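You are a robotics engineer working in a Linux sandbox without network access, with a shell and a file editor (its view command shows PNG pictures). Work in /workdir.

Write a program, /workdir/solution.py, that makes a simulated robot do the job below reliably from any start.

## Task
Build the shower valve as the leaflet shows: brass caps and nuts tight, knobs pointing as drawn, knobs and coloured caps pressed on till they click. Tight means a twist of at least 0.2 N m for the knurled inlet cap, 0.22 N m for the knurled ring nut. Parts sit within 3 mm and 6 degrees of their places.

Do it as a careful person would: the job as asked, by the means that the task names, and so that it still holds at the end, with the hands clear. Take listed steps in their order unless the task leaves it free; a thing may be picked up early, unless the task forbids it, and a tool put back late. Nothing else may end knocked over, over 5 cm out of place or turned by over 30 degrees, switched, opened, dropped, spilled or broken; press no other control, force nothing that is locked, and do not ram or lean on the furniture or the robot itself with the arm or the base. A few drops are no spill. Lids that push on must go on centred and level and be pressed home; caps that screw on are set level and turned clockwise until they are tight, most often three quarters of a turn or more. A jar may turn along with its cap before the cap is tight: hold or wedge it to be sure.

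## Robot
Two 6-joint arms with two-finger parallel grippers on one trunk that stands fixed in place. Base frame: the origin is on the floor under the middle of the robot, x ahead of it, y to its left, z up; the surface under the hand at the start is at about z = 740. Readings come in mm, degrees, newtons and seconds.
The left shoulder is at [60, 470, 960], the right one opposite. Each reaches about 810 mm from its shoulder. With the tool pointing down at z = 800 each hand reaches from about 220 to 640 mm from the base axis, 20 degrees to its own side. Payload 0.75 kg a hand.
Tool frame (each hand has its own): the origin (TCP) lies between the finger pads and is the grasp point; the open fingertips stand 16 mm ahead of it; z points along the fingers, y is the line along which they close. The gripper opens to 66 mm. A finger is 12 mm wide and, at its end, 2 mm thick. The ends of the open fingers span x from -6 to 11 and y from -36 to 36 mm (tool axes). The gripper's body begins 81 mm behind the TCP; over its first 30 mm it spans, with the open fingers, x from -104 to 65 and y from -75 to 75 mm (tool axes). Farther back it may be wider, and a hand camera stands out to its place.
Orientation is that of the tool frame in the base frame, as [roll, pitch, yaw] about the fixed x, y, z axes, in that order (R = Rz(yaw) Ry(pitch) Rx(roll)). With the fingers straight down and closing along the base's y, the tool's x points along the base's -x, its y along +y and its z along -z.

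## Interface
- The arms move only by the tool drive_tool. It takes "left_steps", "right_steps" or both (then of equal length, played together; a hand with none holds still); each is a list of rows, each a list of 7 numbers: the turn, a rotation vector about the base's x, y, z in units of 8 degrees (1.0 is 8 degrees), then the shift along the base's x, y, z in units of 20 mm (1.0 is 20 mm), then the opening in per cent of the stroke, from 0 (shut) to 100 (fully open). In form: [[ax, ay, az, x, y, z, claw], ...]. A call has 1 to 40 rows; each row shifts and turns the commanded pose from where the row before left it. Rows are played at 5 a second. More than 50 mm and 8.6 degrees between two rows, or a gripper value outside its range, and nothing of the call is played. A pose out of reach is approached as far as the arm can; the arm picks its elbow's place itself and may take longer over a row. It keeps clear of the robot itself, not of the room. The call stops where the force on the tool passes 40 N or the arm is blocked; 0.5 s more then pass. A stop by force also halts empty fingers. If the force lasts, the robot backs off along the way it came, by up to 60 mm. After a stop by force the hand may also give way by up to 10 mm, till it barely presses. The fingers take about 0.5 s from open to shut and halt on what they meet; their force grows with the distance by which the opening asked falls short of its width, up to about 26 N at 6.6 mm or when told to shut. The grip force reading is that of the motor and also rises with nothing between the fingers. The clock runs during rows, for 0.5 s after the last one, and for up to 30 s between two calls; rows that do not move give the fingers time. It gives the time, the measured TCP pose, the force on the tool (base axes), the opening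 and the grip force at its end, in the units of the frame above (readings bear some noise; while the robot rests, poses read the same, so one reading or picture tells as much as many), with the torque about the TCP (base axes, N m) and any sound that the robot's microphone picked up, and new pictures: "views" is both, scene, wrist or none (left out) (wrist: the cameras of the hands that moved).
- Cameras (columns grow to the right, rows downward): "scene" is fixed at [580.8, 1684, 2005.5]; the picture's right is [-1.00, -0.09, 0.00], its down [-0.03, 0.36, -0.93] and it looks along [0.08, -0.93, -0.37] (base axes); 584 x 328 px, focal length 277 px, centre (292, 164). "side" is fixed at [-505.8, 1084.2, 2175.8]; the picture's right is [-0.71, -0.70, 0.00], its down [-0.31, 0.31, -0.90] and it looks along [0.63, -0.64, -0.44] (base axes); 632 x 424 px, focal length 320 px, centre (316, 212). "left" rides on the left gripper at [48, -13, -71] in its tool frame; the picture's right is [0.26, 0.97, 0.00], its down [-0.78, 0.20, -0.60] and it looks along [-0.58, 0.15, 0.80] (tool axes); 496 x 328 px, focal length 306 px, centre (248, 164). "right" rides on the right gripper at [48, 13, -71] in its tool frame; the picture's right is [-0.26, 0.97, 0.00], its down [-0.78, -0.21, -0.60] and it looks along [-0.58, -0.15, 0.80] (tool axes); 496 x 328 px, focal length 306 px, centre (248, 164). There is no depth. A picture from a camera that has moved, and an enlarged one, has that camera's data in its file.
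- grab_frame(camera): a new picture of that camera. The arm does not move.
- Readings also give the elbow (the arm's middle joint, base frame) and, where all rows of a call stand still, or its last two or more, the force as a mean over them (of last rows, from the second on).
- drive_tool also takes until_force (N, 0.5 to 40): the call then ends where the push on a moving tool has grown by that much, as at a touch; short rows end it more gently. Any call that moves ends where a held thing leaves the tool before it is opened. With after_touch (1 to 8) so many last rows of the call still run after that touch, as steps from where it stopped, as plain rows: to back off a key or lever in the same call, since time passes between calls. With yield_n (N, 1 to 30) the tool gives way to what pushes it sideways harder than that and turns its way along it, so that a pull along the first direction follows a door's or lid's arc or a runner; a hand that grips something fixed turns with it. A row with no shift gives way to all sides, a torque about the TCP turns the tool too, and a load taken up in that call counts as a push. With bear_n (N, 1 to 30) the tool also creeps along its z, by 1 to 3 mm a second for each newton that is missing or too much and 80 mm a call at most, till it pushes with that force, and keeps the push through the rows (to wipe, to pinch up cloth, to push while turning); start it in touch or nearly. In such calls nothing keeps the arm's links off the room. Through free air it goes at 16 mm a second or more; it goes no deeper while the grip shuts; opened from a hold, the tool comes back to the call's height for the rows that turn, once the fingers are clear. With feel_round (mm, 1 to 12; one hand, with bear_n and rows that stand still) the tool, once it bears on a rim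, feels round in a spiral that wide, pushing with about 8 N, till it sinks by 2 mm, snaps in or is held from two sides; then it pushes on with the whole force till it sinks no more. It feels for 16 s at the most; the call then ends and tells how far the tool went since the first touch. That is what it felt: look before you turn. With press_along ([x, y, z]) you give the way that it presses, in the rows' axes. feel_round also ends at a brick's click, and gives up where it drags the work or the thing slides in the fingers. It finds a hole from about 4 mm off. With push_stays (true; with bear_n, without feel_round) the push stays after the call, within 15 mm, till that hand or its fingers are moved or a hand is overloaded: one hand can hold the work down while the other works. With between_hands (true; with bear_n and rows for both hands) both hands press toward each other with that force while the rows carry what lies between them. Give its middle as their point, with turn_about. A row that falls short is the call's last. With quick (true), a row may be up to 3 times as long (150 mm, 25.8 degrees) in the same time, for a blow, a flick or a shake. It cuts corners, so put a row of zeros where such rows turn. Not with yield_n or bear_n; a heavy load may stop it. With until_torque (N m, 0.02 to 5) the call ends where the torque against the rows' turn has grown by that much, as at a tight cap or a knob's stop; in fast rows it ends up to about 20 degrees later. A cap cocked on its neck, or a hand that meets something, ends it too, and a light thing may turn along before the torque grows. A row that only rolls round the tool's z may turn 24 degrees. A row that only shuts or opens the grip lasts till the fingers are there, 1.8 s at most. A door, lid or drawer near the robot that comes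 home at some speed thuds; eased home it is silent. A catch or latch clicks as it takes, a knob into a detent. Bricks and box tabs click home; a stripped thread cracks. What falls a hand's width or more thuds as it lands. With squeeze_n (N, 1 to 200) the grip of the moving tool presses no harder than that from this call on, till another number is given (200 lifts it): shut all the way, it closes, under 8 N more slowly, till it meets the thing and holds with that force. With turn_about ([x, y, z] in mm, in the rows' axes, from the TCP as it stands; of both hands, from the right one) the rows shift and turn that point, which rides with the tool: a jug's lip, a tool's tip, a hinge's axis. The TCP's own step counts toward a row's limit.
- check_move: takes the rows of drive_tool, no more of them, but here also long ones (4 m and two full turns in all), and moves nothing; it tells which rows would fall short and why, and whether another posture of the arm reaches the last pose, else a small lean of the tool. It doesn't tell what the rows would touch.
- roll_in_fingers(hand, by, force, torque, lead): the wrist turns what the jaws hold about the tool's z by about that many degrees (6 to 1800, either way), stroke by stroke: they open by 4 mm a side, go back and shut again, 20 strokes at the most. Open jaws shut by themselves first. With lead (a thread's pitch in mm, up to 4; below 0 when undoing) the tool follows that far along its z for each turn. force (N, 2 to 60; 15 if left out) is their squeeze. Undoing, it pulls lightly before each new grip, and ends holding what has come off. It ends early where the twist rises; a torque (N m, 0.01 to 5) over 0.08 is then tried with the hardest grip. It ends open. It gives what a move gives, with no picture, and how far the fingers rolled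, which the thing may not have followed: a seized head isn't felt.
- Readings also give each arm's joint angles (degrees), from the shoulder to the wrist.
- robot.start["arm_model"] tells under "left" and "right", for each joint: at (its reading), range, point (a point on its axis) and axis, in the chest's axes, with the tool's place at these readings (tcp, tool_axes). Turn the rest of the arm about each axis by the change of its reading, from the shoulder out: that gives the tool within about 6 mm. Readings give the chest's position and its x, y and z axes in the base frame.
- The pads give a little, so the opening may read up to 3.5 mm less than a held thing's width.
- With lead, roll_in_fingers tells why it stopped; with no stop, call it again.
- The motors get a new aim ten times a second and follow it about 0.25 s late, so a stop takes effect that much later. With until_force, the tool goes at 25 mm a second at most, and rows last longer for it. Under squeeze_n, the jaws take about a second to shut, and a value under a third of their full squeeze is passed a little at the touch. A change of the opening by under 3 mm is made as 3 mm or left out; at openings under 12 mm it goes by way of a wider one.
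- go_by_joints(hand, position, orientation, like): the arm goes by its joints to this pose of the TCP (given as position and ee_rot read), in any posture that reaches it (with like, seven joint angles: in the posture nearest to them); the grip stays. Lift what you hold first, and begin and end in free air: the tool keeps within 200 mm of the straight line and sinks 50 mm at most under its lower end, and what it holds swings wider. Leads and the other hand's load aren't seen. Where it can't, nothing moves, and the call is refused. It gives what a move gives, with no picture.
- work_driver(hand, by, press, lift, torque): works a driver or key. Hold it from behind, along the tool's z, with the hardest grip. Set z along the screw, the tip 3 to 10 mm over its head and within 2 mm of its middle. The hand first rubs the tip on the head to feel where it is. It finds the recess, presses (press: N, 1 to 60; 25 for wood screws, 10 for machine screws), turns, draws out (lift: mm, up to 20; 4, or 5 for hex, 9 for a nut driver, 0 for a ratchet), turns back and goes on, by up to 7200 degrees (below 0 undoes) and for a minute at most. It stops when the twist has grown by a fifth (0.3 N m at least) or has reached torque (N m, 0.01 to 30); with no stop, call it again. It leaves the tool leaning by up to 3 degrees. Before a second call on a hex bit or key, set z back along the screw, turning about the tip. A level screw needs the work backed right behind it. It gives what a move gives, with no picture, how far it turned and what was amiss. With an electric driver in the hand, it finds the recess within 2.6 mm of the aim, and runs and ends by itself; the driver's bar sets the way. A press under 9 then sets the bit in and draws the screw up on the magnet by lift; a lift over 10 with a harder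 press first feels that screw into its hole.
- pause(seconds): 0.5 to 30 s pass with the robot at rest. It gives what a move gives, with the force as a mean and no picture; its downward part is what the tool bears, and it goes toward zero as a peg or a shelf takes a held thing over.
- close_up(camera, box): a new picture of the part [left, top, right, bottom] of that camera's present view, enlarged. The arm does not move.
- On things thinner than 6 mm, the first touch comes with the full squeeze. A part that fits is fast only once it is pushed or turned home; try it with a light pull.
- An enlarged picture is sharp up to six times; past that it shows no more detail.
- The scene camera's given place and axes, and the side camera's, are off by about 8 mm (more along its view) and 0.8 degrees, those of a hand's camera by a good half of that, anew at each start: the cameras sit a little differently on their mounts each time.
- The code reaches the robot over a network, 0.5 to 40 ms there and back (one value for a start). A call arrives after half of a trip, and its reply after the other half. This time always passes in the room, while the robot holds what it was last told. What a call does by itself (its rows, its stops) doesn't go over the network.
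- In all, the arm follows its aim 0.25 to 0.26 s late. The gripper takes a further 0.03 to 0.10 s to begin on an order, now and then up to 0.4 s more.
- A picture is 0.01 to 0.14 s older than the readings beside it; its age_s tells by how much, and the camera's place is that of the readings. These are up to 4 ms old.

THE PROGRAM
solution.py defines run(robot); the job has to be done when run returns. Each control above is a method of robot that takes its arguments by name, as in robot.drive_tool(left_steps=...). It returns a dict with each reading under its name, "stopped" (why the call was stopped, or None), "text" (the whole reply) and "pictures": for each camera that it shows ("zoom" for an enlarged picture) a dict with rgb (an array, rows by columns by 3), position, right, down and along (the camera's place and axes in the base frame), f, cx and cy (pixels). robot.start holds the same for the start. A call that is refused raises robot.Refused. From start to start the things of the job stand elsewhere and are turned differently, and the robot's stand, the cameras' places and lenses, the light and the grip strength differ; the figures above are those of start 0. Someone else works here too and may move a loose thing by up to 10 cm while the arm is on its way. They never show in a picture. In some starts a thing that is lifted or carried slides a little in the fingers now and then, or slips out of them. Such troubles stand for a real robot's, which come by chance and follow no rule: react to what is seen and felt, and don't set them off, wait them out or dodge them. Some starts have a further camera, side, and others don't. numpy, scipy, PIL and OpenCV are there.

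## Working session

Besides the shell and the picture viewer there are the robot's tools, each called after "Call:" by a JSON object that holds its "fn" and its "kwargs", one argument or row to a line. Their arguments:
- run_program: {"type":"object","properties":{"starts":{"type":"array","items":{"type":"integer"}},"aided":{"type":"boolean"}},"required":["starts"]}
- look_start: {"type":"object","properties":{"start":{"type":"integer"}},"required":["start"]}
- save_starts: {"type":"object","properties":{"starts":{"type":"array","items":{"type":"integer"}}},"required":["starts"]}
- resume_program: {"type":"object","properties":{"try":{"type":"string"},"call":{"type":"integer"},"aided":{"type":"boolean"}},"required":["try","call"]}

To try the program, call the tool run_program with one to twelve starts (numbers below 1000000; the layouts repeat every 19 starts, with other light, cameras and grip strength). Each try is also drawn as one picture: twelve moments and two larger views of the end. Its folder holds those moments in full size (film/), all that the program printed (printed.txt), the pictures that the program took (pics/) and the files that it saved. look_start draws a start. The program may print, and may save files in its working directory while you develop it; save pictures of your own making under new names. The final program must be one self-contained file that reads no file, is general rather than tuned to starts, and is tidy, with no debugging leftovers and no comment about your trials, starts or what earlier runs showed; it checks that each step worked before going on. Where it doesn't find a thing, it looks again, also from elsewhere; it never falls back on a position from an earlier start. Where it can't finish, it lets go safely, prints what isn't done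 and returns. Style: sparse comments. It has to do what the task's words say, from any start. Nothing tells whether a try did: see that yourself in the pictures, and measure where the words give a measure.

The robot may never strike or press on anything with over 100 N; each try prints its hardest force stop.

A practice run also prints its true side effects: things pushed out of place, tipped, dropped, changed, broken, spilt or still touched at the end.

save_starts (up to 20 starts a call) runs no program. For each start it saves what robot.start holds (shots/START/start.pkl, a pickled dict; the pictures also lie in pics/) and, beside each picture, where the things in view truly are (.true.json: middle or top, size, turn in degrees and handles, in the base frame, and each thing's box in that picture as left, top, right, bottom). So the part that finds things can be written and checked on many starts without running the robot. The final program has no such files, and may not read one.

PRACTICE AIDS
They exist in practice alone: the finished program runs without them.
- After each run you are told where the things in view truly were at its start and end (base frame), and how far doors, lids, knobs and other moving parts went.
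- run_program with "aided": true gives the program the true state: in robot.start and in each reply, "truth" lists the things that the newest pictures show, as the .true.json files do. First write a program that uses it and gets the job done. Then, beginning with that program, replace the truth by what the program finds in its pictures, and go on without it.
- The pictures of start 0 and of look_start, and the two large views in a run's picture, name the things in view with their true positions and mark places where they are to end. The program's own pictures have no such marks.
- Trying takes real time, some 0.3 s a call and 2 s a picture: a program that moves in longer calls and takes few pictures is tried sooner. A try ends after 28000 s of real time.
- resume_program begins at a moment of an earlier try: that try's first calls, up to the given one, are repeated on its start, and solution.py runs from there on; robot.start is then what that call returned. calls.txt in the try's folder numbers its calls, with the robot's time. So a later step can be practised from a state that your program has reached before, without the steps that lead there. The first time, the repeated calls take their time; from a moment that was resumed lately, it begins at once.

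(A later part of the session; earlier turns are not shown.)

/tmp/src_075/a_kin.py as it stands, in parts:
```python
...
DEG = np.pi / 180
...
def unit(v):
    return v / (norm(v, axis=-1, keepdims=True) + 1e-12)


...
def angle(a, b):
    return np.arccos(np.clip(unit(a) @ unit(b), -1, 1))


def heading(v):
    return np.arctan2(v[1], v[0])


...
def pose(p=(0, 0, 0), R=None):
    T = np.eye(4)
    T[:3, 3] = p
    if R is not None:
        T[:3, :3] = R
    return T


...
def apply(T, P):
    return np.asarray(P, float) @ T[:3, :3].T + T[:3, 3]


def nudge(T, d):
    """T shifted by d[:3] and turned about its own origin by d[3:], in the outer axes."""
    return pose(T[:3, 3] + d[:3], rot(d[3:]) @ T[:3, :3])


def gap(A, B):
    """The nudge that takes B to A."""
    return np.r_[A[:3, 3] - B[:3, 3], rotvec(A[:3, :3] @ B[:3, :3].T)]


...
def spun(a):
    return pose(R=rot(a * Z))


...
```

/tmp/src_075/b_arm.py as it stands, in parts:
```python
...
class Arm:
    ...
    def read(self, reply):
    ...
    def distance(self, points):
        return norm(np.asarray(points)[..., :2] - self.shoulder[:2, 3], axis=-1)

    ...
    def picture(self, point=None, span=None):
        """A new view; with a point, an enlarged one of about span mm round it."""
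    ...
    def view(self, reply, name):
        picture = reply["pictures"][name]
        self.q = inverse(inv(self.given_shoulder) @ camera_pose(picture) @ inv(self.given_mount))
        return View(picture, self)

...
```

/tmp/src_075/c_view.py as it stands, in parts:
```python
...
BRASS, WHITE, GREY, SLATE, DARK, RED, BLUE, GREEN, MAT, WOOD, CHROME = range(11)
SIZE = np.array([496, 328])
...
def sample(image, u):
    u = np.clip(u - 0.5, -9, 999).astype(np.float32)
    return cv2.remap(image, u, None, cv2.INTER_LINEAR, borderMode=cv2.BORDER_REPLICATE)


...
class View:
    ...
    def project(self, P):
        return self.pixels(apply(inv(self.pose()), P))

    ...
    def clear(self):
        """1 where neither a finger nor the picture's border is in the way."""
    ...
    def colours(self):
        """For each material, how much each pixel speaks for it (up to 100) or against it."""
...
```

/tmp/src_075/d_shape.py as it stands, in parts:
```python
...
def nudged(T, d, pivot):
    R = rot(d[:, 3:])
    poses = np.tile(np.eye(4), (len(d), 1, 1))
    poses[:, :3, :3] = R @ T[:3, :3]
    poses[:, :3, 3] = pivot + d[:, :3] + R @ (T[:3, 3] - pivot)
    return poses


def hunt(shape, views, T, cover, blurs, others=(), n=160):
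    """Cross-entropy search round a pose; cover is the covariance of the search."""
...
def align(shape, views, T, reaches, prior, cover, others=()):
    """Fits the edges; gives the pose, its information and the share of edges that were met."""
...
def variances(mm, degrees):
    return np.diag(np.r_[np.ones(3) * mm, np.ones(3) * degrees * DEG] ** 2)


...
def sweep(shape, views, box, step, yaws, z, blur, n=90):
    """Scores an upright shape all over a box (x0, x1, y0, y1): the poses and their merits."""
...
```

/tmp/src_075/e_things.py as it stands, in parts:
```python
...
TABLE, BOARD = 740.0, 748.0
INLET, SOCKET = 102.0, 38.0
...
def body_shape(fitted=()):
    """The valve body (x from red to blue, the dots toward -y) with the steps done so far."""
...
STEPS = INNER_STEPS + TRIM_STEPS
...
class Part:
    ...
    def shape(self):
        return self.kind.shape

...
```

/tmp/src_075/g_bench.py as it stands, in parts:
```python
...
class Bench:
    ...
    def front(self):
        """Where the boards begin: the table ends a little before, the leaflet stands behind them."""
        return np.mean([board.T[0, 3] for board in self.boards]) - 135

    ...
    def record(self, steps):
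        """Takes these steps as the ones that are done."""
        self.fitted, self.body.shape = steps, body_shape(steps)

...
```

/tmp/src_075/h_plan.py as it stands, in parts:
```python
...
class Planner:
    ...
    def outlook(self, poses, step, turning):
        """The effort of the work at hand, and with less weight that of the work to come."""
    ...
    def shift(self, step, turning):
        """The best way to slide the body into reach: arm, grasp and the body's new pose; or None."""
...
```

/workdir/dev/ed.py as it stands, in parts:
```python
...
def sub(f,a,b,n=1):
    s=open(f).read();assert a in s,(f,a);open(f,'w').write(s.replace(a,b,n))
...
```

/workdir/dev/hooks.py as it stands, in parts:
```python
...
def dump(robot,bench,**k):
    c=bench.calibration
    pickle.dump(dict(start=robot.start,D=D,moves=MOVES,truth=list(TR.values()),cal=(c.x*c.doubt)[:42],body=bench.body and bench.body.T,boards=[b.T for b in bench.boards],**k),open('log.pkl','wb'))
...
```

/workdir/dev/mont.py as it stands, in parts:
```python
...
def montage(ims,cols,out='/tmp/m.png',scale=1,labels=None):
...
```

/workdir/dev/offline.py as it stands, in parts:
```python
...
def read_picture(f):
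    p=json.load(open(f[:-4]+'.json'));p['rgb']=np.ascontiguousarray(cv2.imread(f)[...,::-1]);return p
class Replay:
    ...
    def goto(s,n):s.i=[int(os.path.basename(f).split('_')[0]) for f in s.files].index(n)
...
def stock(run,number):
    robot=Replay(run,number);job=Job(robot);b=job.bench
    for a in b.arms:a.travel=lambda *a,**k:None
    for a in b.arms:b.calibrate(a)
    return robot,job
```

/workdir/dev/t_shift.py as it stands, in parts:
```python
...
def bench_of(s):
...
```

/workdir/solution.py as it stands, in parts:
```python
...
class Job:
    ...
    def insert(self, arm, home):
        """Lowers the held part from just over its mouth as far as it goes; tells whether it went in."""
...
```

```bash
cd /workdir; cmp solution.py /tmp/tidy_075.py && echo same; cd dev; cat src/h_plan.py | sed -n 1,250p | grep -n "def outlook" -A75; OPENBLAS_NUM_THREADS=1 python - <<'E'
import cv2,glob,os,sys
sys.path.insert(0,'.')
from mont import montage
ims=[];labs=[]
for s in range(238,246):
    fs=sorted((int(os.path.basename(f).split('_')[0]),f) for f in glob.glob(f'/workdir/runs/077_start{s}/pics/*.png'))
    for c,f in fs[-2:]:ims.append(cv2.imread(f)[...,::-1]);labs.append(f'{s}')
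montage(ims,4,scale=0.7,labels=labs)
E
```

```text
same
205:    def outlook(self, poses, step, turning):
206-        """The effort of the work at hand, and with less weight that of the work to come."""
207-        costs = self.effort(poses, step, turning)
208-        for later in STEPS[STEPS.index(step):]:
209-            weight = 0.3 if (later in TRIM_STEPS) == (step in TRIM_STEPS) else 0.05
210-            for turning in (False, True)[:2 if later[0].torque else 1]:
211-                costs += weight * np.minimum(self.effort(poses, later, turning), 16)
212-        return costs
213-
214-    def shift(self, step, turning):
215-        """The best way to slide the body into reach: arm, grasp and the body's new pose; or None."""
216-        bench, here = self.bench, self.bench.body.T
217-        d = np.array([(x, y, 0, 0, 0, a * DEG) for x, y in grid((-240, 72, -240, 240), 12) for a in range(-96, 97, 6)])
218-        poses = nudged(here, d, here[:3, 3])
219-        costs = self.outlook(poses, step, turning) + norm(d[:, :2], axis=1) / 100 + (d[:, 5] / (45 * DEG)) ** 2
220-        ahead = poses[:, 0, 3] - bench.front()
221-        ends, sides = np.abs(poses[:, 0, 0]), np.abs(poses[:, 0, 1])
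222-        fine = (ahead > 125 * ends + 45 * sides - 55) & (ahead > INLET * ends - 15) & (ahead > 25)
223-        order = np.argsort(costs)
224-        order = order[(fine & (costs < self.outlook(here[None], step, turning) - 2))[order]]
225-        things = bench.things(bench.body)
226-        lifted = [(shape, raised(T, 30)) for shape, T in things]
227-        start = clearance(FOOTPRINT + 30 * Z, here[None], lifted)[0]
228-        for t in (1, 0.5, 0.83, 0.67, 0.33, 0.17):
229-            if len(order):
230-                room = clearance(FOOTPRINT + 30 * Z, nudged(here, t * d[order], here[:3, 3]), lifted)
231-                order = order[room > min(start - 2 + 20 * t, 12)]
232-        grips = []
233-        for arm in bench.arms:
234-            options = [(pose((x, 0, 21) - R @ (PAD, 0, TIP - 5), R), (x / 20) ** 2)
235-                       for x in (0, -12, 12, -25, -40, 60, -60) for a in (0, np.pi) for lean in range(-40, 41, 5)
236-                       for R in [rot(a * Z) @ rot(lean * DEG * Y) @ DOWN]]
237-            found = self.costs(arm, [here @ G for G, _ in options], STROKE, bench.things()) + [c for _, c in options]
238-            grips += [(cost, arm, G) for cost, (G, _) in zip(found, options) if cost < np.inf]
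239-        best = (np.inf, None)
240-        for cost, arm, G in sorted(grips, key=lambda g: g[0])[:24]:
241-            wrists = poses[order] @ G @ (0, 0, -HAND, 1)
242-            for i in order[arm.distance(wrists) < PLUMB_REACH + 10][:200]:
243-                if cost + costs[i] >= best[0]:
244-                    break
245-                way = nudged(here, np.outer((1, 0.67, 0.33, 0), d[i]), here[:3, 3]) @ G
246-                rolls = np.array([arm.joints(T)[5] for T in way])
247-                if np.ptp(rolls) < 2.5 and abs(rolls[0]) < 155 * DEG and min(map(arm.margin, way)) > 3 * DEG:
248-                    if self.costs(arm, way, STROKE, things).max() < np.inf:
249-                        best = (cost + costs[i], (arm, G, poses[i]))
250-        return best[1]
```

View /tmp/m.png

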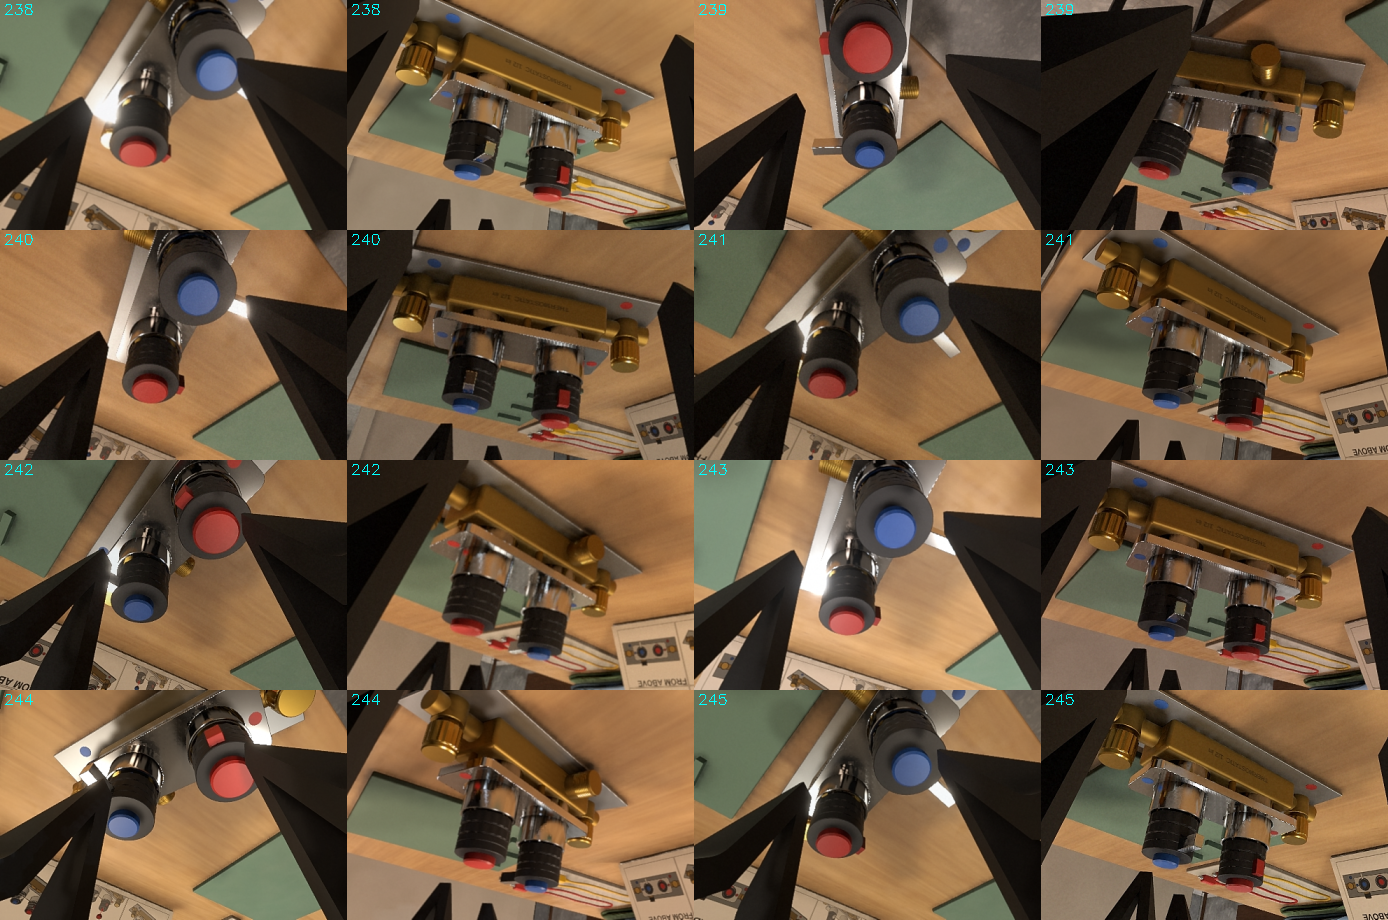

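View /workdir/runs/077_start239/film.png

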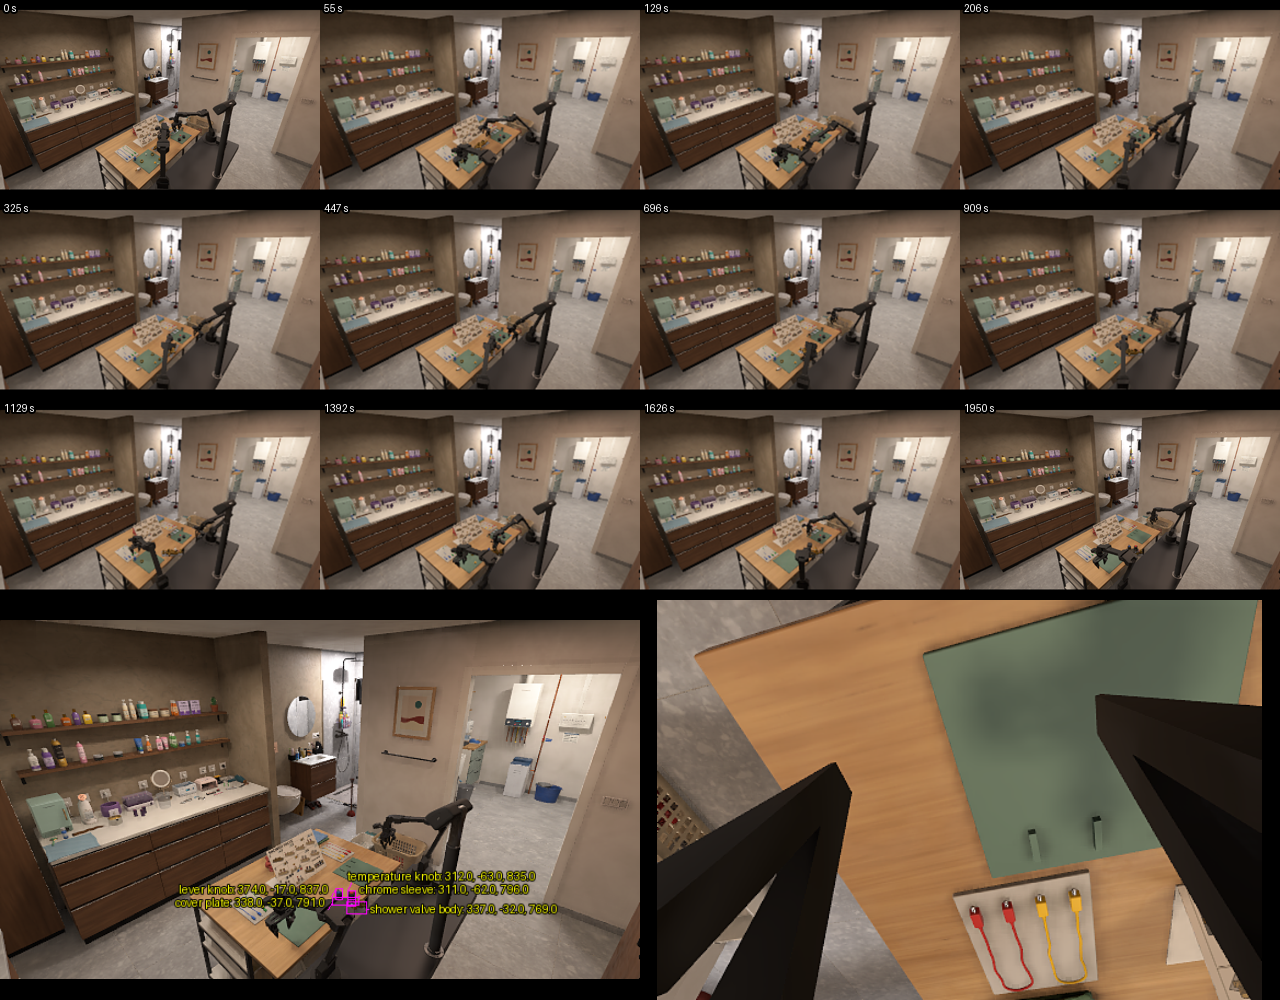

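```bash
cd /workdir/dev; OPENBLAS_NUM_THREADS=1 python - <<'E'
import cv2,glob,os,sys
sys.path.insert(0,'.')
from mont import montage
fs=sorted((int(os.path.basename(f).split('_')[0]),f) for f in glob.glob('/workdir/runs/077_start239/pics/*.png'))
print(' '.join(f'{i}:{os.path.basename(f)[:-4]}' for i,(c,f) in enumerate(fs) if i>33 and 'zoom' not in f), len(fs))
sel=[f for i,(c,f) in enumerate(fs) if i>33 and 'zoom' not in f]
montage([cv2.imread(f)[...,::-1] for f in sel[:20]],4,scale=0.7,labels=[os.path.basename(f)[:-4] for f in sel[:20]])
E
```

```text
34:076_right 35:078_right 36:090_right 37:103_right 48:169_right 49:180_right 50:191_right 51:203_right 62:263_right 63:274_right 74:510_right 75:513_right 88:575_right 89:577_right 90:588_right 91:590_right 92:600_right 93:602_right 218:1516_right 221
```

View /tmp/m.png

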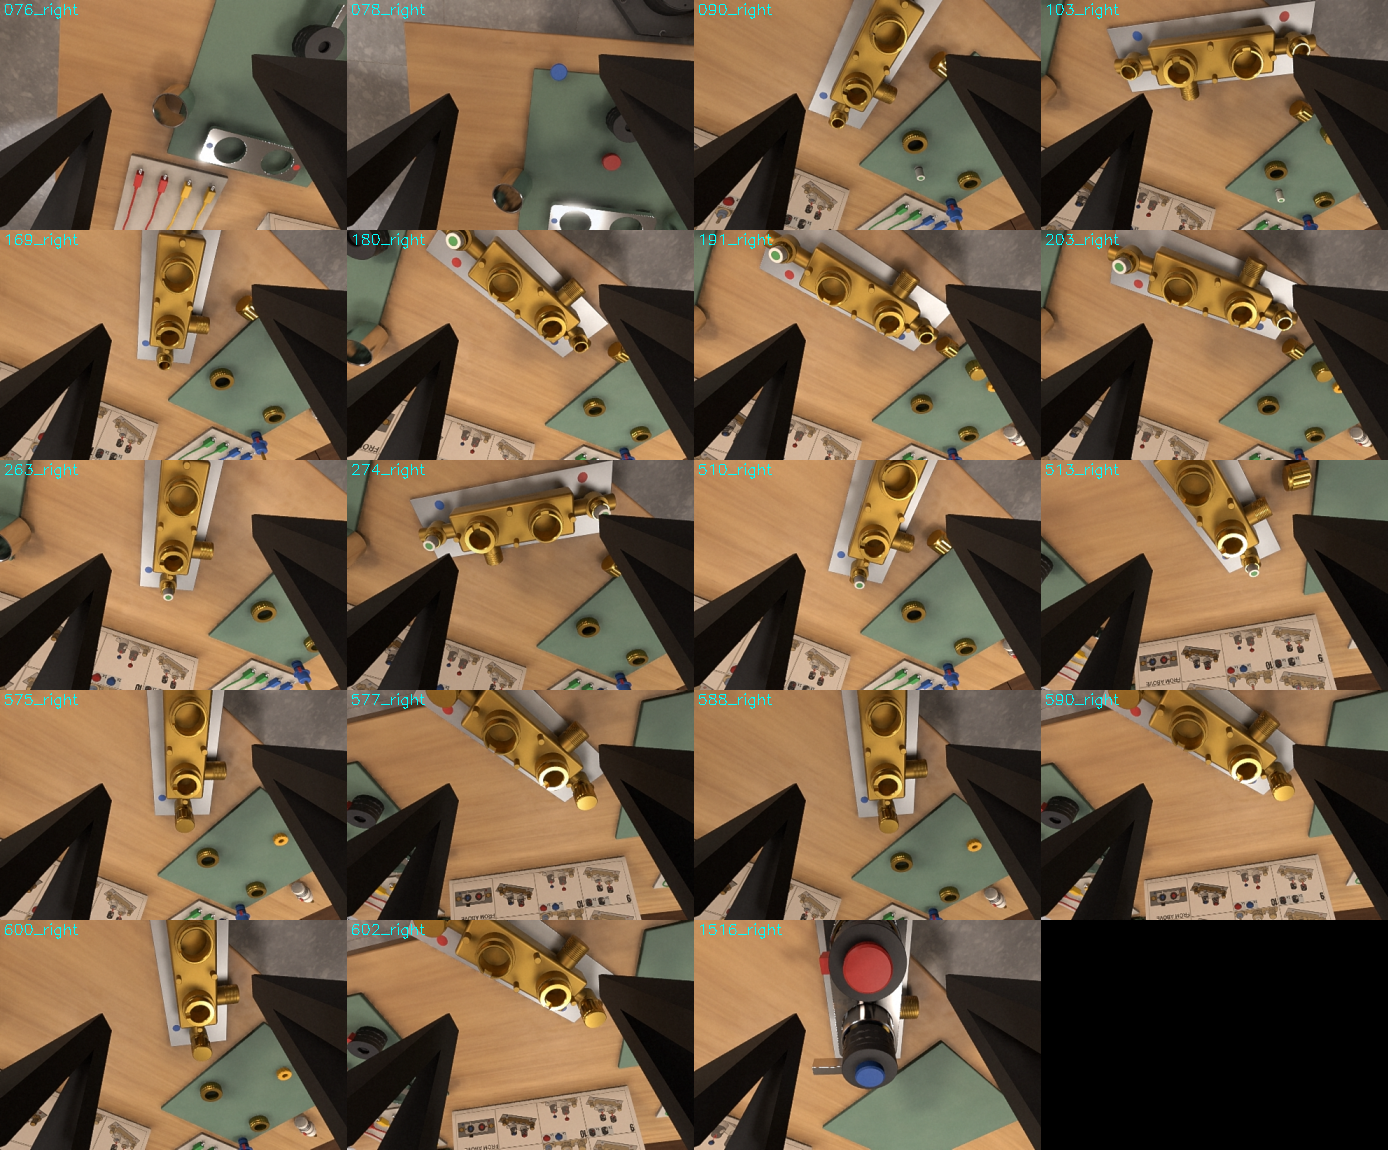

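Call:
{"fn": "save_starts", "kwargs": {
  "starts": [239]
}}

```text
shots/239: start.pkl, pics/000_scene.true.json, pics/000_right.true.json, pics/000_left.true.json, pics/000_side.true.json
```

```bash
cd /workdir/dev; cat > o239.py <<'E'
exec(open('/workdir/dev/offline.py').read())
robot,job=stock('077_start239',239);b=job.bench;R=b.arms[1];print(robot.i,b.body.T[:3,3],heading(b.body.T[:,0])/DEG,'front',b.front(),[x.T[:3,3] for x in b.boards])
out={}
for n,done in ((90,0),(103,0),(169,1),(180,1),(191,1),(203,1),(263,2),(274,2),(510,3),(513,3),(575,3),(577,3),(588,3),(590,3),(600,3),(602,3)):
    b.record(STEPS[:done+(n>570)]);robot.goto(n);R.width=66;v=R.picture();S=b.body.shape
    poses,scores=sweep(S,[v],(260,600,-200,150),10,np.arange(0,360,8)*DEG,TABLE,8)
    rough=poses[scores.argmax()];cover=variances((15,15,8),(2.5,2.5,5))
    fits=[hunt(S,[v],rough@spun(a),cover,np.geomspace(10,1,15),n=300)[0] for a in (0,np.pi)]
    fits=[align(S,[v],T,(2,1.5,1),T,cover) for T in fits]
    T,_,met=max(fits,key=lambda f:f[2]);out[n]=T
    aim=v.pose()@np.r_[260*unit(np.array([0,-0.2,1])),1]
    print(n,T[:3,3],round(heading(T[:,0])/DEG),'tilt',round(angle(T[:3,2],Z)/DEG,1),round(met,2),'aimed at',aim[:3],flush=True)
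pickle.dump(out,open('/tmp/o239.pkl','wb'))
E
OPENBLAS_NUM_THREADS=1 timeout 560 python o239.py; awk '($1>=470 && $1<=490) || ($1>=535 && $1<=578)' ../runs/077_start239/calls.txt | awk '{printf "%s %s %.1f; ", $1, substr($4,1,1), $2-p; p=$2}'; sed -n 170,204p src/h_plan.py
```

```text
32 [544.86 -56.27 740.  ] 83.23551174958025 front 349.46105096281156 [array([486.96, 224.66, 740.  ]), array([ 481.97, -385.07,  740.  ])]
90 [427.08 -10.29 739.88] 8 tilt 0.3 0.53 aimed at [438.95  -7.64 781.01]
103 [386.03 -88.24 739.53] -49 tilt 0.2 0.6 aimed at [393.26 -80.76 782.67]
169 [431.17 -21.5  735.7 ] 28 tilt 0.4 0.37 aimed at [425.46 -24.97 783.03]
180 [ 380.18 -106.89  739.34] 80 tilt 0.1 0.55 aimed at [ 383.24 -116.34  782.65]
191 [388.52 -85.01 739.55] 93 tilt 0.1 0.54 aimed at [383.79 -80.69 783.2 ]
203 [378.86 -88.35 738.97] 104 tilt 0.1 0.5 aimed at [379.94 -82.79 783.  ]
263 [437.55 -81.46 739.93] 23 tilt 0.0 0.52 aimed at [442.38 -83.88 784.05]
274 [404.52 -90.83 739.63] -47 tilt 0.2 0.58 aimed at [403.49 -81.   782.7 ]
510 [390.43 -23.19 738.29] 18 tilt 0.6 0.55 aimed at [419.37 -26.13 782.23]
513 [391.3  -22.47 738.61] 18 tilt 0.8 0.52 aimed at [415.64 -28.49 779.07]
575 [363.17 -36.75 737.56] 37 tilt 1.0 0.46 aimed at [381.73 -41.33 782.13]
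577 [363.34 -36.83 738.31] 37 tilt 1.0 0.51 aimed at [376.05 -48.31 775.66]
588 [355.14 -39.04 735.29] 43 tilt 1.5 0.37 aimed at [376.05 -48.04 780.14]
590 [354.67 -39.84 738.07] 43 tilt 1.1 0.51 aimed at [374.13 -48.39 777.44]
600 [351.86 -40.9  737.07] 44 tilt 1.3 0.44 aimed at [380.01 -51.28 780.06]
602 [351.55 -41.   738.51] 44 tilt 1.1 0.51 aimed at [375.06 -52.36 776.38]
470 g 660.7; 471 d 4.4; 472 d 3.6; 473 c 0.0; 474 d 3.1; 475 c 0.0; 476 d 5.7; 477 c 0.0; 478 d 1.9; 479 d 0.8; 480 d 1.3; 481 d 0.7; 482 d 1.0; 483 d 1.5; 484 d 8.4; 485 c 0.0; 486 d 1.9; 487 d 1.3; 488 d 0.7; 489 d 0.9; 490 d 1.2; 535 d 65.0; 536 d 1.4; 537 d 2.4; 538 d 0.8; 539 d 0.9; 540 d 1.9; 541 d 2.1; 542 g 0.1; 543 d 2.5; 544 g 0.0; 545 d 3.0; 546 d 0.7; 547 d 1.8; 548 d 1.4; 549 d 2.3; 550 d 0.7; 551 d 0.9; 552 d 2.0; 553 d 2.1; 554 g 0.0; 555 d 2.6; 556 g 0.0; 557 d 4.0; 558 d 3.7; 559 d 1.8; 560 d 1.3; 561 d 0.7; 562 d 0.8; 563 d 0.8; 564 d 0.9; 565 d 12.3; 566 d 0.8; 567 d 0.7; 568 d 1.5; 569 d 3.3; 570 d 2.2; 571 d 0.7; 572 d 0.7; 573 d 0.9; 574 d 9.3; 575 d 0.7; 576 d 0.9; 577 d 1.5; 578 d 3.5;         kind, spots = part.kind, self.spots(arm, part, user)
        sides = self.picks(arm, part, holds(kind, range(-140, 141, 5) if part.tilt() > 10 * DEG else range(-45, 46, 5)))
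        ends = self.picks(arm, part, end_holds(kind)) if part.tilt() > 45 * DEG and kind.height < 50 else []
        best = (np.inf, None, None)
        for detour, picks in ((0, sides), (20, sides), (24, ends)):
            known = {}
            for cost, G, a in picks:
                lean = angle(G[:3, 2], -Z) / DEG
                if cost + detour + 2 < best[0] and len(known) < 14 and (40 < lean < 140 if detour else lean < 70):
                    if id(G) not in known:
                        known[id(G)] = self.set_down(arm, part, G, detour > 0, spots)
                    more, T = known[id(G)]
                    best = min(best, (cost + detour + more, spun(a) @ G, T), key=lambda b: b[0])
        if best[0] == np.inf:
            raise Trouble(f"no way was found to grasp the {kind.name}")
        note("restand", best[0], angle(best[1][:3, 2], -Z) / DEG, best[2][:3, 3])
        return best[1:]

    def put_back(self, arm, part, G):
        """Where to set down a part that is held already."""
        spots = self.spots(arm, part, arm)
        for lying in (False, True):
            cost, T = self.set_down(arm, part, G, lying, spots)
            if cost < np.inf:
                return T @ inv(G)
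        place = spots[0][0] if spots else part.middle()
        return pose(place, rot(arm.outward(place) * Z) @ DOWN) @ inv(G)

    def effort(self, poses, step, turning):
        """For body poses, what speaks against putting a step's part on, or against turning it."""
        arms, P = self.bench.arms, poses[:, :3, 3] + step[1] * poses[:, :3, 0]
        if turning:
            return strain(np.min([arm.distance(P) for arm in arms], axis=0))
        return strain(arms[step in TRIM_STEPS].distance(P), LEAN_REACH)
```

```bash
cd /workdir/dev; cat > oedge.py <<'E'
exec(open('/workdir/dev/offline.py').read())
for run,number in (('077_start239',239),('074_start235',235),('074_start237',237)):
    robot,job=stock(run,number);b=job.bench;n=robot.i;robot.i=0
    xs=np.arange(b.front()-110,b.front()+5,2.0);ys=np.arange(-500,500,10.0);P=np.array([[(x,y,TABLE) for x in xs] for y in ys])
    tot=np.zeros(P.shape[:2]);cnt=np.zeros(P.shape[:2])
    for f in robot.files[:n]:
        arm=b.arms['right' in f];arm.width=66;v=arm.view({'pictures':{'p':read_picture(f)}},'p');u=v.project(P)
        ok=sample(v.clear(),u)>0;ok&=(u>0).all(-1)&(u<SIZE).all(-1)
        tot+=ok*(sample(np.float32(v.colours()[WOOD]),u)>0);cnt+=ok
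    for name,sel in (('right',ys<-150),('middle',abs(ys)<=150),('left',ys>150)):
        prof=tot[sel].sum(0)/np.maximum(cnt[sel].sum(0),1);i=np.argmax(prof>0.5*prof.max())
        print(number,name,'edge',round(xs[i]),'front',round(b.front()),'diff',round(b.front()-xs[i]),flush=True)
E
OPENBLAS_NUM_THREADS=1 timeout 560 python oedge.py; ls; ls ../shots; sed -n 1,40p src/h_plan.py
```

```text
239 right edge 303 front 349 diff 46
239 middle edge 303 front 349 diff 46
239 left edge 305 front 349 diff 44
235 right edge 252 front 296 diff 44
235 middle edge 254 front 296 diff 42
235 left edge 254 front 296 diff 42
237 right edge 202 front 242 diff 40
237 middle edge 200 front 242 diff 42
237 left edge 200 front 242 diff 42
__pycache__
build.py
ed.py
exp.py
fit.py
geo_body.py
geo_body2.py
geo_finger.py
geo_parts.py
harness.py
hooks.py
kin.py
last.py
layouts.py
lg
lib0.py
load.py
mont.py
o224.py
o235.py
o237.py
o239.py
oedge.py
off.py
offline.py
pm.py
probe_plate.py
rundet
runins
sfm0.py
sfm1.py
sm.py
src
stub.py
t_209.py
t_best.py
t_bias.py
t_cal.py
t_col.py
t_crop.py
t_det.py
t_dots.py
t_edge.py
t_hit.py
t_ins.py
t_key.py
t_knob.py
t_map.py
t_mos.py
t_moved.py
t_plan.py
t_reg.py
t_see.py
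t_shallow.py
t_shift.py
t_straddle.py
t_tilt.py
t_tilted.py
t_tmp.py
t_two.py
t_watch.py
0
1
10
11
12
13
14
15
16
17
18
193
2
205
224
235
237
239
3
4
5
6
7
8
9

# ---------------------------------------------------------------- planning

PAD = 3.0
PLUMB_REACH, LEAN_REACH = 572, 640
SPINS = np.arange(0, 360, 15) * DEG
FOOTPRINT = np.vstack([stroke(a, b, 12)[:, :3] for a, b in frame(125, 45, 4)] + [(28, 54, 12), (48, 54, 12)])


def endwise(G):
    """Whether a hold closes along the part's axis."""
    return abs(G[2, 1]) > 0.7


def thickness(kind, G):
    return kind.height if endwise(G) else kind.width


def opening(kind, G=np.eye(4), room=14):
    return min(thickness(kind, G) + room, STROKE)


def holds(kind, leans):
    """Tool poses in a part's frame that lean by these degrees, and what speaks against each."""
    found = []
    for lean in leans:
        R = rot(lean * DEG * Y) @ DOWN
        if lean == 0:
            found.append((pose((kind.tips + TIP) * Z - R @ (0 if kind.torque else PAD, 0, 0), R), 0))
            continue
        for depth, cost in ((6, 0), (3.5, 0.7), (2, 2)):
            grip = min(kind.tips + (6 if abs(lean) > 30 else depth), kind.height - 3)
            if kind in CARTRIDGES:
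                grip = kind.tips + depth * max(-R[2, 2], 0) + 7.5 * abs(R[0, 2])
            found.append((pose(grip * Z - R @ (PAD, 0, TIP - depth), R), cost))
            if kind in CARTRIDGES and abs(lean) >= 70:
                found.append((pose(11 * Z - R @ (PAD, 0, TIP - depth), R), cost + 1))
    if kind is PLATE:
        found += [(raised(G, up), cost + up - 3) for G, cost in found for up in (7, 9)]
    return found
```

```bash
cd /workdir/dev; cat t_shift.py; echo -----; cat layouts.py | head -30; grep -n "def strain" -A6 src/h_plan.py; grep -n "front()" src/*.py | cut -c1-170
```

```text
exec(open('/workdir/dev/off.py').read())
import json
from layouts import truth
def note(*a):print(*[round(x,2) if isinstance(x,float) else x for x in a])
exec(open('hooks.py').read().split('KINDS=')[1].join(['KINDS=','']))
def bench_of(s):
    import glob
    R=pickle.load(open(glob.glob(f'/workdir/runs/01[23]_start{s}/log.pkl')[0],'rb'));job=Job(FakeRobot(R['start']));b=job.bench
    b.body=Mark(BODY_SHAPE,R['body']);b.boards=[Mark(MAT_SHAPE,T) for T in R['boards']]
    tb=[t for t in R['truth'] if 'body' in t['name']][0];off=apply(b.body.T,(0,5,30))-tb['centre'];off[2]=0
    for t in R['truth']:
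        k=kind_of(t)
        if k:
            Q=rot(t['yaw']*DEG*Z)@rot(t['tilt']*DEG*Y);p=Part(k,pose(t['centre']+off-Q@k.shape.middle,Q));p.t=t;b.parts.append(p)
    return job,b
if __name__=='__main__':
  for s in range(19):
    job,b=bench_of(s);out=[];t0=time.time();pl=job.planner;worst=[0,0,0]
    for n,step in enumerate(STEPS):
      for turning in (False,True)[:2 if step[0].torque else 1]:
        for k in range(4):
            plan=pl.shift(step,turning) if pl.outlook(b.body.T[None],step,turning)[0]>7 else None
            if not plan:break
            d=gap(plan[2],b.body.T)*K6;out.append(f"{n}{'t'*turning}:{plan[0].hand[0]}(x{apply(plan[1],(3,0,11))[0]:.0f} L{angle(plan[1][:3,2],-Z)/DEG:.0f} {d[0]:.0f},{d[1]:.0f},{d[5]:.0f})");b.body.T=plan[2]
        P=apply(b.body.T,(step[1],0,0));j=1 if turning else 2*(n>8);worst[j]=max(worst[j],int(min(a.distance(P) for a in b.arms) if turning else b.arms[n>8].distance(P)))
      b.body.shape=body_shape(STEPS[:n+1]);ps=[p for p in b.parts if p.kind is step[0]]
      if ps:b.parts.remove(ps[0])
    print(s,worst,*out,f'{time.time()-t0:.0f}s')
-----
import json,glob,numpy as np,cv2
def truth(s):
    T={}
    for f in sorted(glob.glob(f'/workdir/shots/{s}/pics/*.true.json')):
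        for t in json.load(open(f))['things']:T[(t['name'],tuple(t['centre']))]=t
    return list(T.values())
if __name__=='__main__':
    ims=[]
    for s in range(19):
        im=np.full((250,470,3),255,np.uint8);P=lambda x,y:(int(235-y*.37),int(250-(x-120)*.37))
        for y in(470,-470):cv2.circle(im,P(60,y),int(570*.37),(200,200,255),1)
        for t in sorted(truth(s),key=lambda t:-t['size'][0]):
            c=t['centre'];a=np.radians(t['yaw']);u=np.array([np.cos(a),np.sin(a)])*t['size'][0]/2;v=np.array([-np.sin(a),np.cos(a)])*t['size'][1]/2
            col=(0,150,200) if 'body' in t['name'] else (0,160,0) if 'board' in t['name'] else (0,0,255) if t['tilt']>45 else (255,0,0) if t['tilt']>5 else (0,0,0)
            cv2.polylines(im,[np.array([P(*(c[:2]+i*u+j*v)) for i,j in((1,1),(1,-1),(-1,-1),(-1,1))])],True,col)
        cv2.putText(im,str(s),(5,15),0,.6,(0,0,0));cv2.rectangle(im,(0,0),(469,249),(0,0,0));ims.append(im)
    ims.append(ims[0]*0)
    cv2.imwrite('/tmp/m.png',np.vstack([np.hstack(ims[i:i+4]) for i in range(0,20,4)]))
50:def strain(distances, most=PLUMB_REACH):
51-    """What speaks against working this far from the shoulder."""
52-    return (np.maximum(distances - 470, 0) / 55) ** 2 + np.maximum(distances - most, 0)
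53-
54-
55-class Planner:
56-    """Chooses grasps and places on a bench."""
src/g_bench.py:204:        x, y = np.clip(place[:2], (self.front() + 20, -580), (self.front() + 260, 580))
src/h_plan.py:65:        behind = poses[:, 0, 3] - 150 * poses[:, 0, 2] > self.bench.front() + 330
src/h_plan.py:126:            places = grid((bench.front(), bench.front() + 280, -210, 210), 14)
src/h_plan.py:220:        ahead = poses[:, 0, 3] - bench.front()
```

```bash
cd /workdir/dev; cat > t_edge2.py <<'E'
import sys
__name__='x';exec(open('t_shift.py').read())
LIMIT=sys.argv[1]
def overhang(b,poses):return b.front()-43-poses[:,0,3]+125*np.abs(poses[:,0,0])+45*np.abs(poses[:,0,1])
if LIMIT!='old':
    src=open('src/h_plan.py').read()
    src=src.replace("(ahead > 125 * ends + 45 * sides - 55) & ","").replace("        order = np.argsort(costs)\n        order = order[(fine",
      f"        for t in np.linspace(1/6,1,6):\n            fine &= overhang(bench,nudged(here,t*d,here[:3,3])) < max({LIMIT}, overhang(bench,here[None])[0]*(1-t)+{LIMIT}*t+2*(t<1))\n        order = np.argsort(costs)\n        order = order[(fine")
    exec(src)
for s in eval(sys.argv[2]):
    job,b=bench_of(s);out=[];t0=time.time();pl=job.planner;worst=[0,0,0];most=-99
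    for n,step in enumerate(STEPS):
      for turning in (False,True)[:2 if step[0].torque else 1]:
        for k in range(4):
            plan=pl.shift(step,turning) if pl.outlook(b.body.T[None],step,turning)[0]>7 else None
            if not plan:break
            d=gap(plan[2],b.body.T);o=overhang(b,nudged(b.body.T,np.outer(np.linspace(0,1,13),d),b.body.T[:3,3])).max();most=max(most,o)
            out.append(f"{n}{'t'*turning}:{o:.0f}");b.body.T=plan[2]
        P=apply(b.body.T,(step[1],0,0));j=1 if turning else 2*(n>8);worst[j]=max(worst[j],int(min(a.distance(P) for a in b.arms) if turning else b.arms[n>8].distance(P)))
      b.body.shape=body_shape(STEPS[:n+1]);ps=[p for p in b.parts if p.kind is step[0]]
      if ps:b.parts.remove(ps[0])
    print(s,round(b.front()),worst,'over',round(most),*out,flush=True)
E
export OPENBLAS_NUM_THREADS=1; (timeout 550 python t_edge2.py old "range(19)" > /tmp/e_old.txt 2>&1 &) ; timeout 550 python t_edge2.py 0 "range(19)" > /tmp/e_0.txt 2>&1; sleep 5; paste -d'|' /tmp/e_old.txt /tmp/e_0.txt | column -t -s'|'
```

```text
bash: column: command not found
```

```bash
paste -d'|' /tmp/e_old.txt /tmp/e_0.txt | sed 's/|/   ||   /'
```

```text
0 351 [601, 561, 575] over 11 0:11 9:11   ||   0 351 [616, 566, 578] over -11 0:-12 9:-11
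1 291 [571, 571, 499] over 3 0:3 9:3   ||   1 291 [559, 559, 521] over 0 0:-0 9:-0
2 288 [552, 505, 562] over 19 0:3 9:19   ||   2 288 [558, 508, 593] over -3 0:-9 9:-3
3 334 [585, 541, 547] over 27 0:7 9:27   ||   3 334 [592, 544, 579] over -5 0:-5 9:-5
4 291 [563, 563, 494] over 11 0:11 9:11   ||   4 291 [575, 544, 508] over -1 0:-4 2t:-1 2t:-1 3:-1 3:-1 9:-1
5 285 [563, 530, 513] over 13 0:4 3:13 9:11   ||   5 285 [622, 510, 496] over -3 0:-3 9:-4
6 294 [558, 523, 561] over 17 0:-14 0:16 9:17   ||   6 294 [553, 553, 563] over -8 0:-14 0:-8 9:-8
7 294 [566, 566, 497] over 9 0:9 9:9   ||   7 294 [576, 547, 493] over -1 0:-3 3:-1 4:-1 9:-3
8 339 [593, 550, 584] over 23 0:7 9:23   ||   8 339 [611, 557, 614] over 1 0:1 9:-8
9 243 [535, 521, 568] over 32 0:-0 9:32 10:9   ||   9 243 [535, 521, 632] over 0 0:-0
10 244 [497, 497, 508] over 5 0:5 9:5   ||   10 244 [501, 501, 508] over -2 0:-7 9:-2
11 351 [636, 562, 562] over 30 0:-2 0:25 1:30 1:9 2:29 3:29 3:8   ||   11 351 [638, 560, 560] over 1 0:-2 1:1 1:-13 2:-4 2:-2 2:-1 3:-1 3:-5 6t:-2 6t:-1
12 244 [572, 572, 478] over -7 0:-10 9:-7   ||   12 244 [572, 572, 478] over -7 0:-10 9:-7
13 242 [480, 480, 525] over 11 0:11 9:11   ||   13 242 [497, 497, 532] over -1 0:-1 9:-1
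14 290 [499, 499, 603] over 19 0:-19 9:19   ||   14 290 [499, 499, 645] over -6 0:-19 9:-6 10:-6
15 296 [570, 570, 493] over 11 0:7 1:11 1:9 9:9   ||   15 296 [632, 525, 565] over -4 0:-4
16 238 [542, 542, 491] over -2 0:-2 9:-2   ||   16 238 [542, 542, 491] over -2 0:-2 9:-2
17 284 [492, 492, 616] over 11 0:8 9:11 13:-7   ||   17 284 [486, 486, 623] over -1 0:-4 9:-1 13:-8
18 286 [525, 520, 501] over 17 0:3 1:13 2:14 3:17 9:10   ||   18 286 [597, 519, 514] over -8 0:-8 9:-8
```

```bash
cd /workdir/dev; export OPENBLAS_NUM_THREADS=1; (timeout 550 python t_edge2.py 16 "range(19)" > /tmp/e_16.txt 2>&1 &) ; timeout 550 python t_edge2.py 12 "range(19)" > /tmp/e_12.txt 2>&1; sleep 8; paste -d'|' <(cut -d' ' -f1-7 /tmp/e_old.txt) <(cut -d' ' -f3- /tmp/e_12.txt) <(cut -d' ' -f3- /tmp/e_16.txt) | sed 's/|/   ||   /g'
```

```text
0 351 [601, 561, 575] over 11   ||   [601, 561, 575] over 11 0:11 9:11   ||   [601, 561, 572] over 12 0:11 9:12
1 291 [571, 571, 499] over 3   ||   [571, 571, 499] over 3 0:3 9:3   ||   [571, 571, 499] over 3 0:3 9:3
2 288 [552, 505, 562] over 19   ||   [552, 505, 590] over 8 0:3 9:8   ||   [552, 505, 556] over 16 0:3 9:16 9:-4
3 334 [585, 541, 547] over 27   ||   [585, 541, 550] over 13 0:7 9:13   ||   [585, 541, 550] over 13 0:7 9:13
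4 291 [563, 563, 494] over 11   ||   [563, 563, 494] over 11 0:11 9:11   ||   [563, 563, 494] over 11 0:11 9:11
5 285 [563, 530, 513] over 13   ||   [563, 563, 497] over 4 0:4 9:4   ||   [563, 530, 518] over 13 0:4 3:13 9:13
6 294 [558, 523, 561] over 17   ||   [554, 525, 568] over 11 0:-14 0:11 9:8   ||   [544, 521, 561] over 15 0:-14 0:14 9:15
7 294 [566, 566, 497] over 9   ||   [566, 566, 497] over 9 0:9 9:9   ||   [641, 518, 564] over 16 0:16
8 339 [593, 550, 584] over 23   ||   [593, 550, 614] over 7 0:7 9:4   ||   [585, 547, 614] over 15 0:15 9:14
9 243 [535, 521, 568] over 32   ||   [535, 521, 568] over 11 0:-0 9:11 9:-3   ||   [535, 521, 572] over 14 0:-0 9:14 9:-9
10 244 [497, 497, 508] over 5   ||   [497, 497, 508] over 5 0:5 9:5   ||   [503, 500, 508] over 12 0:12 9:12
11 351 [636, 562, 562] over 30   ||   [638, 560, 560] over 12 0:-2 0:11 1:12 1:9 2:11 2:12 3:12 3:10 3:1   ||   [636, 562, 562] over 15 0:-2 0:11 1:14 1:11 2:15 2:14 3:14 3:14 3:10
12 244 [572, 572, 478] over -7   ||   [572, 572, 478] over -7 0:-10 9:-7   ||   [572, 572, 478] over -7 0:-10 9:-7
13 242 [480, 480, 525] over 11   ||   [480, 480, 525] over 11 0:11 9:11   ||   [480, 480, 525] over 11 0:11 9:11
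14 290 [499, 499, 603] over 19   ||   [499, 499, 610] over 12 0:-19 9:12   ||   [499, 499, 610] over 12 0:-19 9:12
15 296 [570, 570, 493] over 11   ||   [570, 570, 493] over 11 0:7 1:11 1:9 9:9   ||   [570, 570, 493] over 11 0:7 1:11 1:9 9:9
16 238 [542, 542, 491] over -2   ||   [542, 542, 491] over -2 0:-2 9:-2   ||   [542, 542, 491] over -2 0:-2 9:-2
17 284 [492, 492, 616] over 11   ||   [492, 492, 616] over 11 0:8 9:11 13:-7   ||   [486, 486, 616] over 13 0:13 9:13 13:-7
18 286 [525, 520, 501] over 17   ||   [591, 518, 514] over 3 0:3 9:3   ||   [584, 518, 516] over 14 0:14 9:14
```

```bash
cd /workdir/dev; export OPENBLAS_NUM_THREADS=1; cat > /tmp/e.py <<'E'
exec(open('/workdir/dev/ed.py').read())
sub('h_plan.py','''    def shift(self, step, turning):
''','''    def overhang(self, poses):
        """How far the body's corners stand out over the table's edge; far out, they drop and catch there."""
        return self.bench.front() - 43 - poses[:, 0, 3] + np.abs(poses[:, 0, :2]) @ (125, 45)

    def shift(self, step, turning):
''')
sub('h_plan.py','''        ahead = poses[:, 0, 3] - bench.front()
        ends, sides = np.abs(poses[:, 0, 0]), np.abs(poses[:, 0, 1])
        fine = (ahead > 125 * ends + 45 * sides - 55) & (ahead > INLET * ends - 15) & (ahead > 25)
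''','''        fine = poses[:, 0, 3] - bench.front() > np.maximum(INLET * np.abs(poses[:, 0, 0]) - 15, 25)
        excess = max(self.overhang(here[None])[0] - 8, 0)
        for t in np.linspace(1, 0, 6, endpoint=False):
            fine &= self.overhang(nudged(here, t * d, here[:3, 3])) < 12 + excess * (1 - t)
''')
E
python /tmp/e.py; cat > t_edge3.py <<'E'
import sys
__name__='x';exec(open('t_shift.py').read())
def overhang(b,poses):return b.front()-43-poses[:,0,3]+125*np.abs(poses[:,0,0])+45*np.abs(poses[:,0,1])
if sys.argv[1]=='old':exec(open('/tmp/src_075/h_plan.py').read())
for s in eval(sys.argv[2]):
  res=[]
  for seed in range(int(sys.argv[3])):
    rng=np.random.default_rng(seed);job,b=bench_of(s);pl=job.planner;worst=[0,0,0];most=-99;count=0
    for n,step in enumerate(STEPS):
      for turning in (False,True)[:2 if step[0].torque else 1]:
        for k in range(4):
            plan=pl.shift(step,turning) if pl.outlook(b.body.T[None],step,turning)[0]>7 else None
            if not plan:break
            goal=nudge(plan[2],np.r_[rng.normal(size=2)*7,0,0,0,rng.normal()*3*DEG]);count+=1
            d=gap(goal,b.body.T);most=max(most,overhang(b,nudged(b.body.T,np.outer(np.linspace(0,1,13),d),b.body.T[:3,3])).max());b.body.T=goal
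        P=apply(b.body.T,(step[1],0,0));j=1 if turning else 2*(n>8);worst[j]=max(worst[j],int(min(a.distance(P) for a in b.arms) if turning else b.arms[n>8].distance(P)))
      b.body.shape=body_shape(STEPS[:n+1]);ps=[p for p in b.parts if p.kind is step[0]]
      if ps:b.parts.remove(ps[0])
    res.append([*worst,round(most),count])
  res=np.array(res);print(s,'mean',res.mean(0).round(),'max',res.max(0),flush=True)
E
(timeout 560 python t_edge3.py old "[11,0,3,8,9,2,14,18]" 8 > /tmp/e_old.txt 2>&1 &) ; timeout 560 python t_edge3.py new "[11,0,3,8,9,2,14,18]" 8 > /tmp/e_new.txt 2>&1; sleep 5; paste -d'|' /tmp/e_old.txt /tmp/e_new.txt | sed 's/|/   ||   /g'
```

```text
11 mean [634. 564. 543.  39.   9.] max [640 572 567  44  13]   ||   11 mean [629. 556. 530.  20.  10.] max [636 572 564  26  13]
0 mean [600. 558. 574.  13.   2.] max [606 563 583  21   3]   ||   0 mean [600. 558. 575.  14.   2.] max [606 563 583  23   3]
3 mean [580. 542. 550.  22.   2.] max [590 553 563  34   3]   ||   3 mean [579. 539. 557.  18.   2.] max [590 546 588  33   5]
8 mean [591. 549. 587.  22.   2.] max [598 555 604  32   3]   ||   8 mean [591. 549. 610.  10.   2.] max [598 555 615  18   3]
9 mean [537. 520. 582.  22.   3.] max [558 529 621  39   4]   ||   9 mean [537. 520. 592.   6.   2.] max [558 529 629  15   3]
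2 mean [545. 506. 557.  22.   2.] max [557 510 568  28   3]   ||   2 mean [545. 506. 576.  13.   2.] max [557 510 594  23   3]
14 mean [501. 501. 598.  20.   2.] max [522 522 604  29   3]   ||   14 mean [501. 501. 600.  13.   3.] max [522 522 606  18   4]
18 mean [567. 522. 509.  11.   3.] max [596 535 521  24   4]   ||   18 mean [570. 523. 509.  10.   3.] max [596 535 521  24   4]
```

Call:
{"fn": "save_starts", "kwargs": {
  "starts": [241]
}}

```text
shots/241: start.pkl, pics/000_scene.true.json, pics/000_right.true.json, pics/000_left.true.json, pics/000_side.true.json
```

```bash
cd /workdir/dev; OPENBLAS_NUM_THREADS=1 python - <<'E'
import cv2,glob,os,sys
sys.path.insert(0,'.')
from mont import montage
fs=sorted((int(os.path.basename(f).split('_')[0]),f) for f in glob.glob('/workdir/runs/077_start241/pics/*.png'))
idx=[i for i,(c,f) in enumerate(fs) if i>33 and 'zoom' not in f]
print(' '.join(f'{i}:{os.path.basename(fs[i][1])[:-4]}' for i in idx), len(fs))
k=idx[-5];sel=[f for c,f in fs[k-5:k+10]]
montage([cv2.imread(f)[...,::-1] for f in sel],5,scale=0.55,labels=[os.path.basename(f)[:-4] for f in sel])
E
```

```text
34:076_right 35:078_right 36:092_left 138:1145_left 147:1181_right 148:1183_right 151:1190_right 152:1192_right 212:1443_right 215
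```

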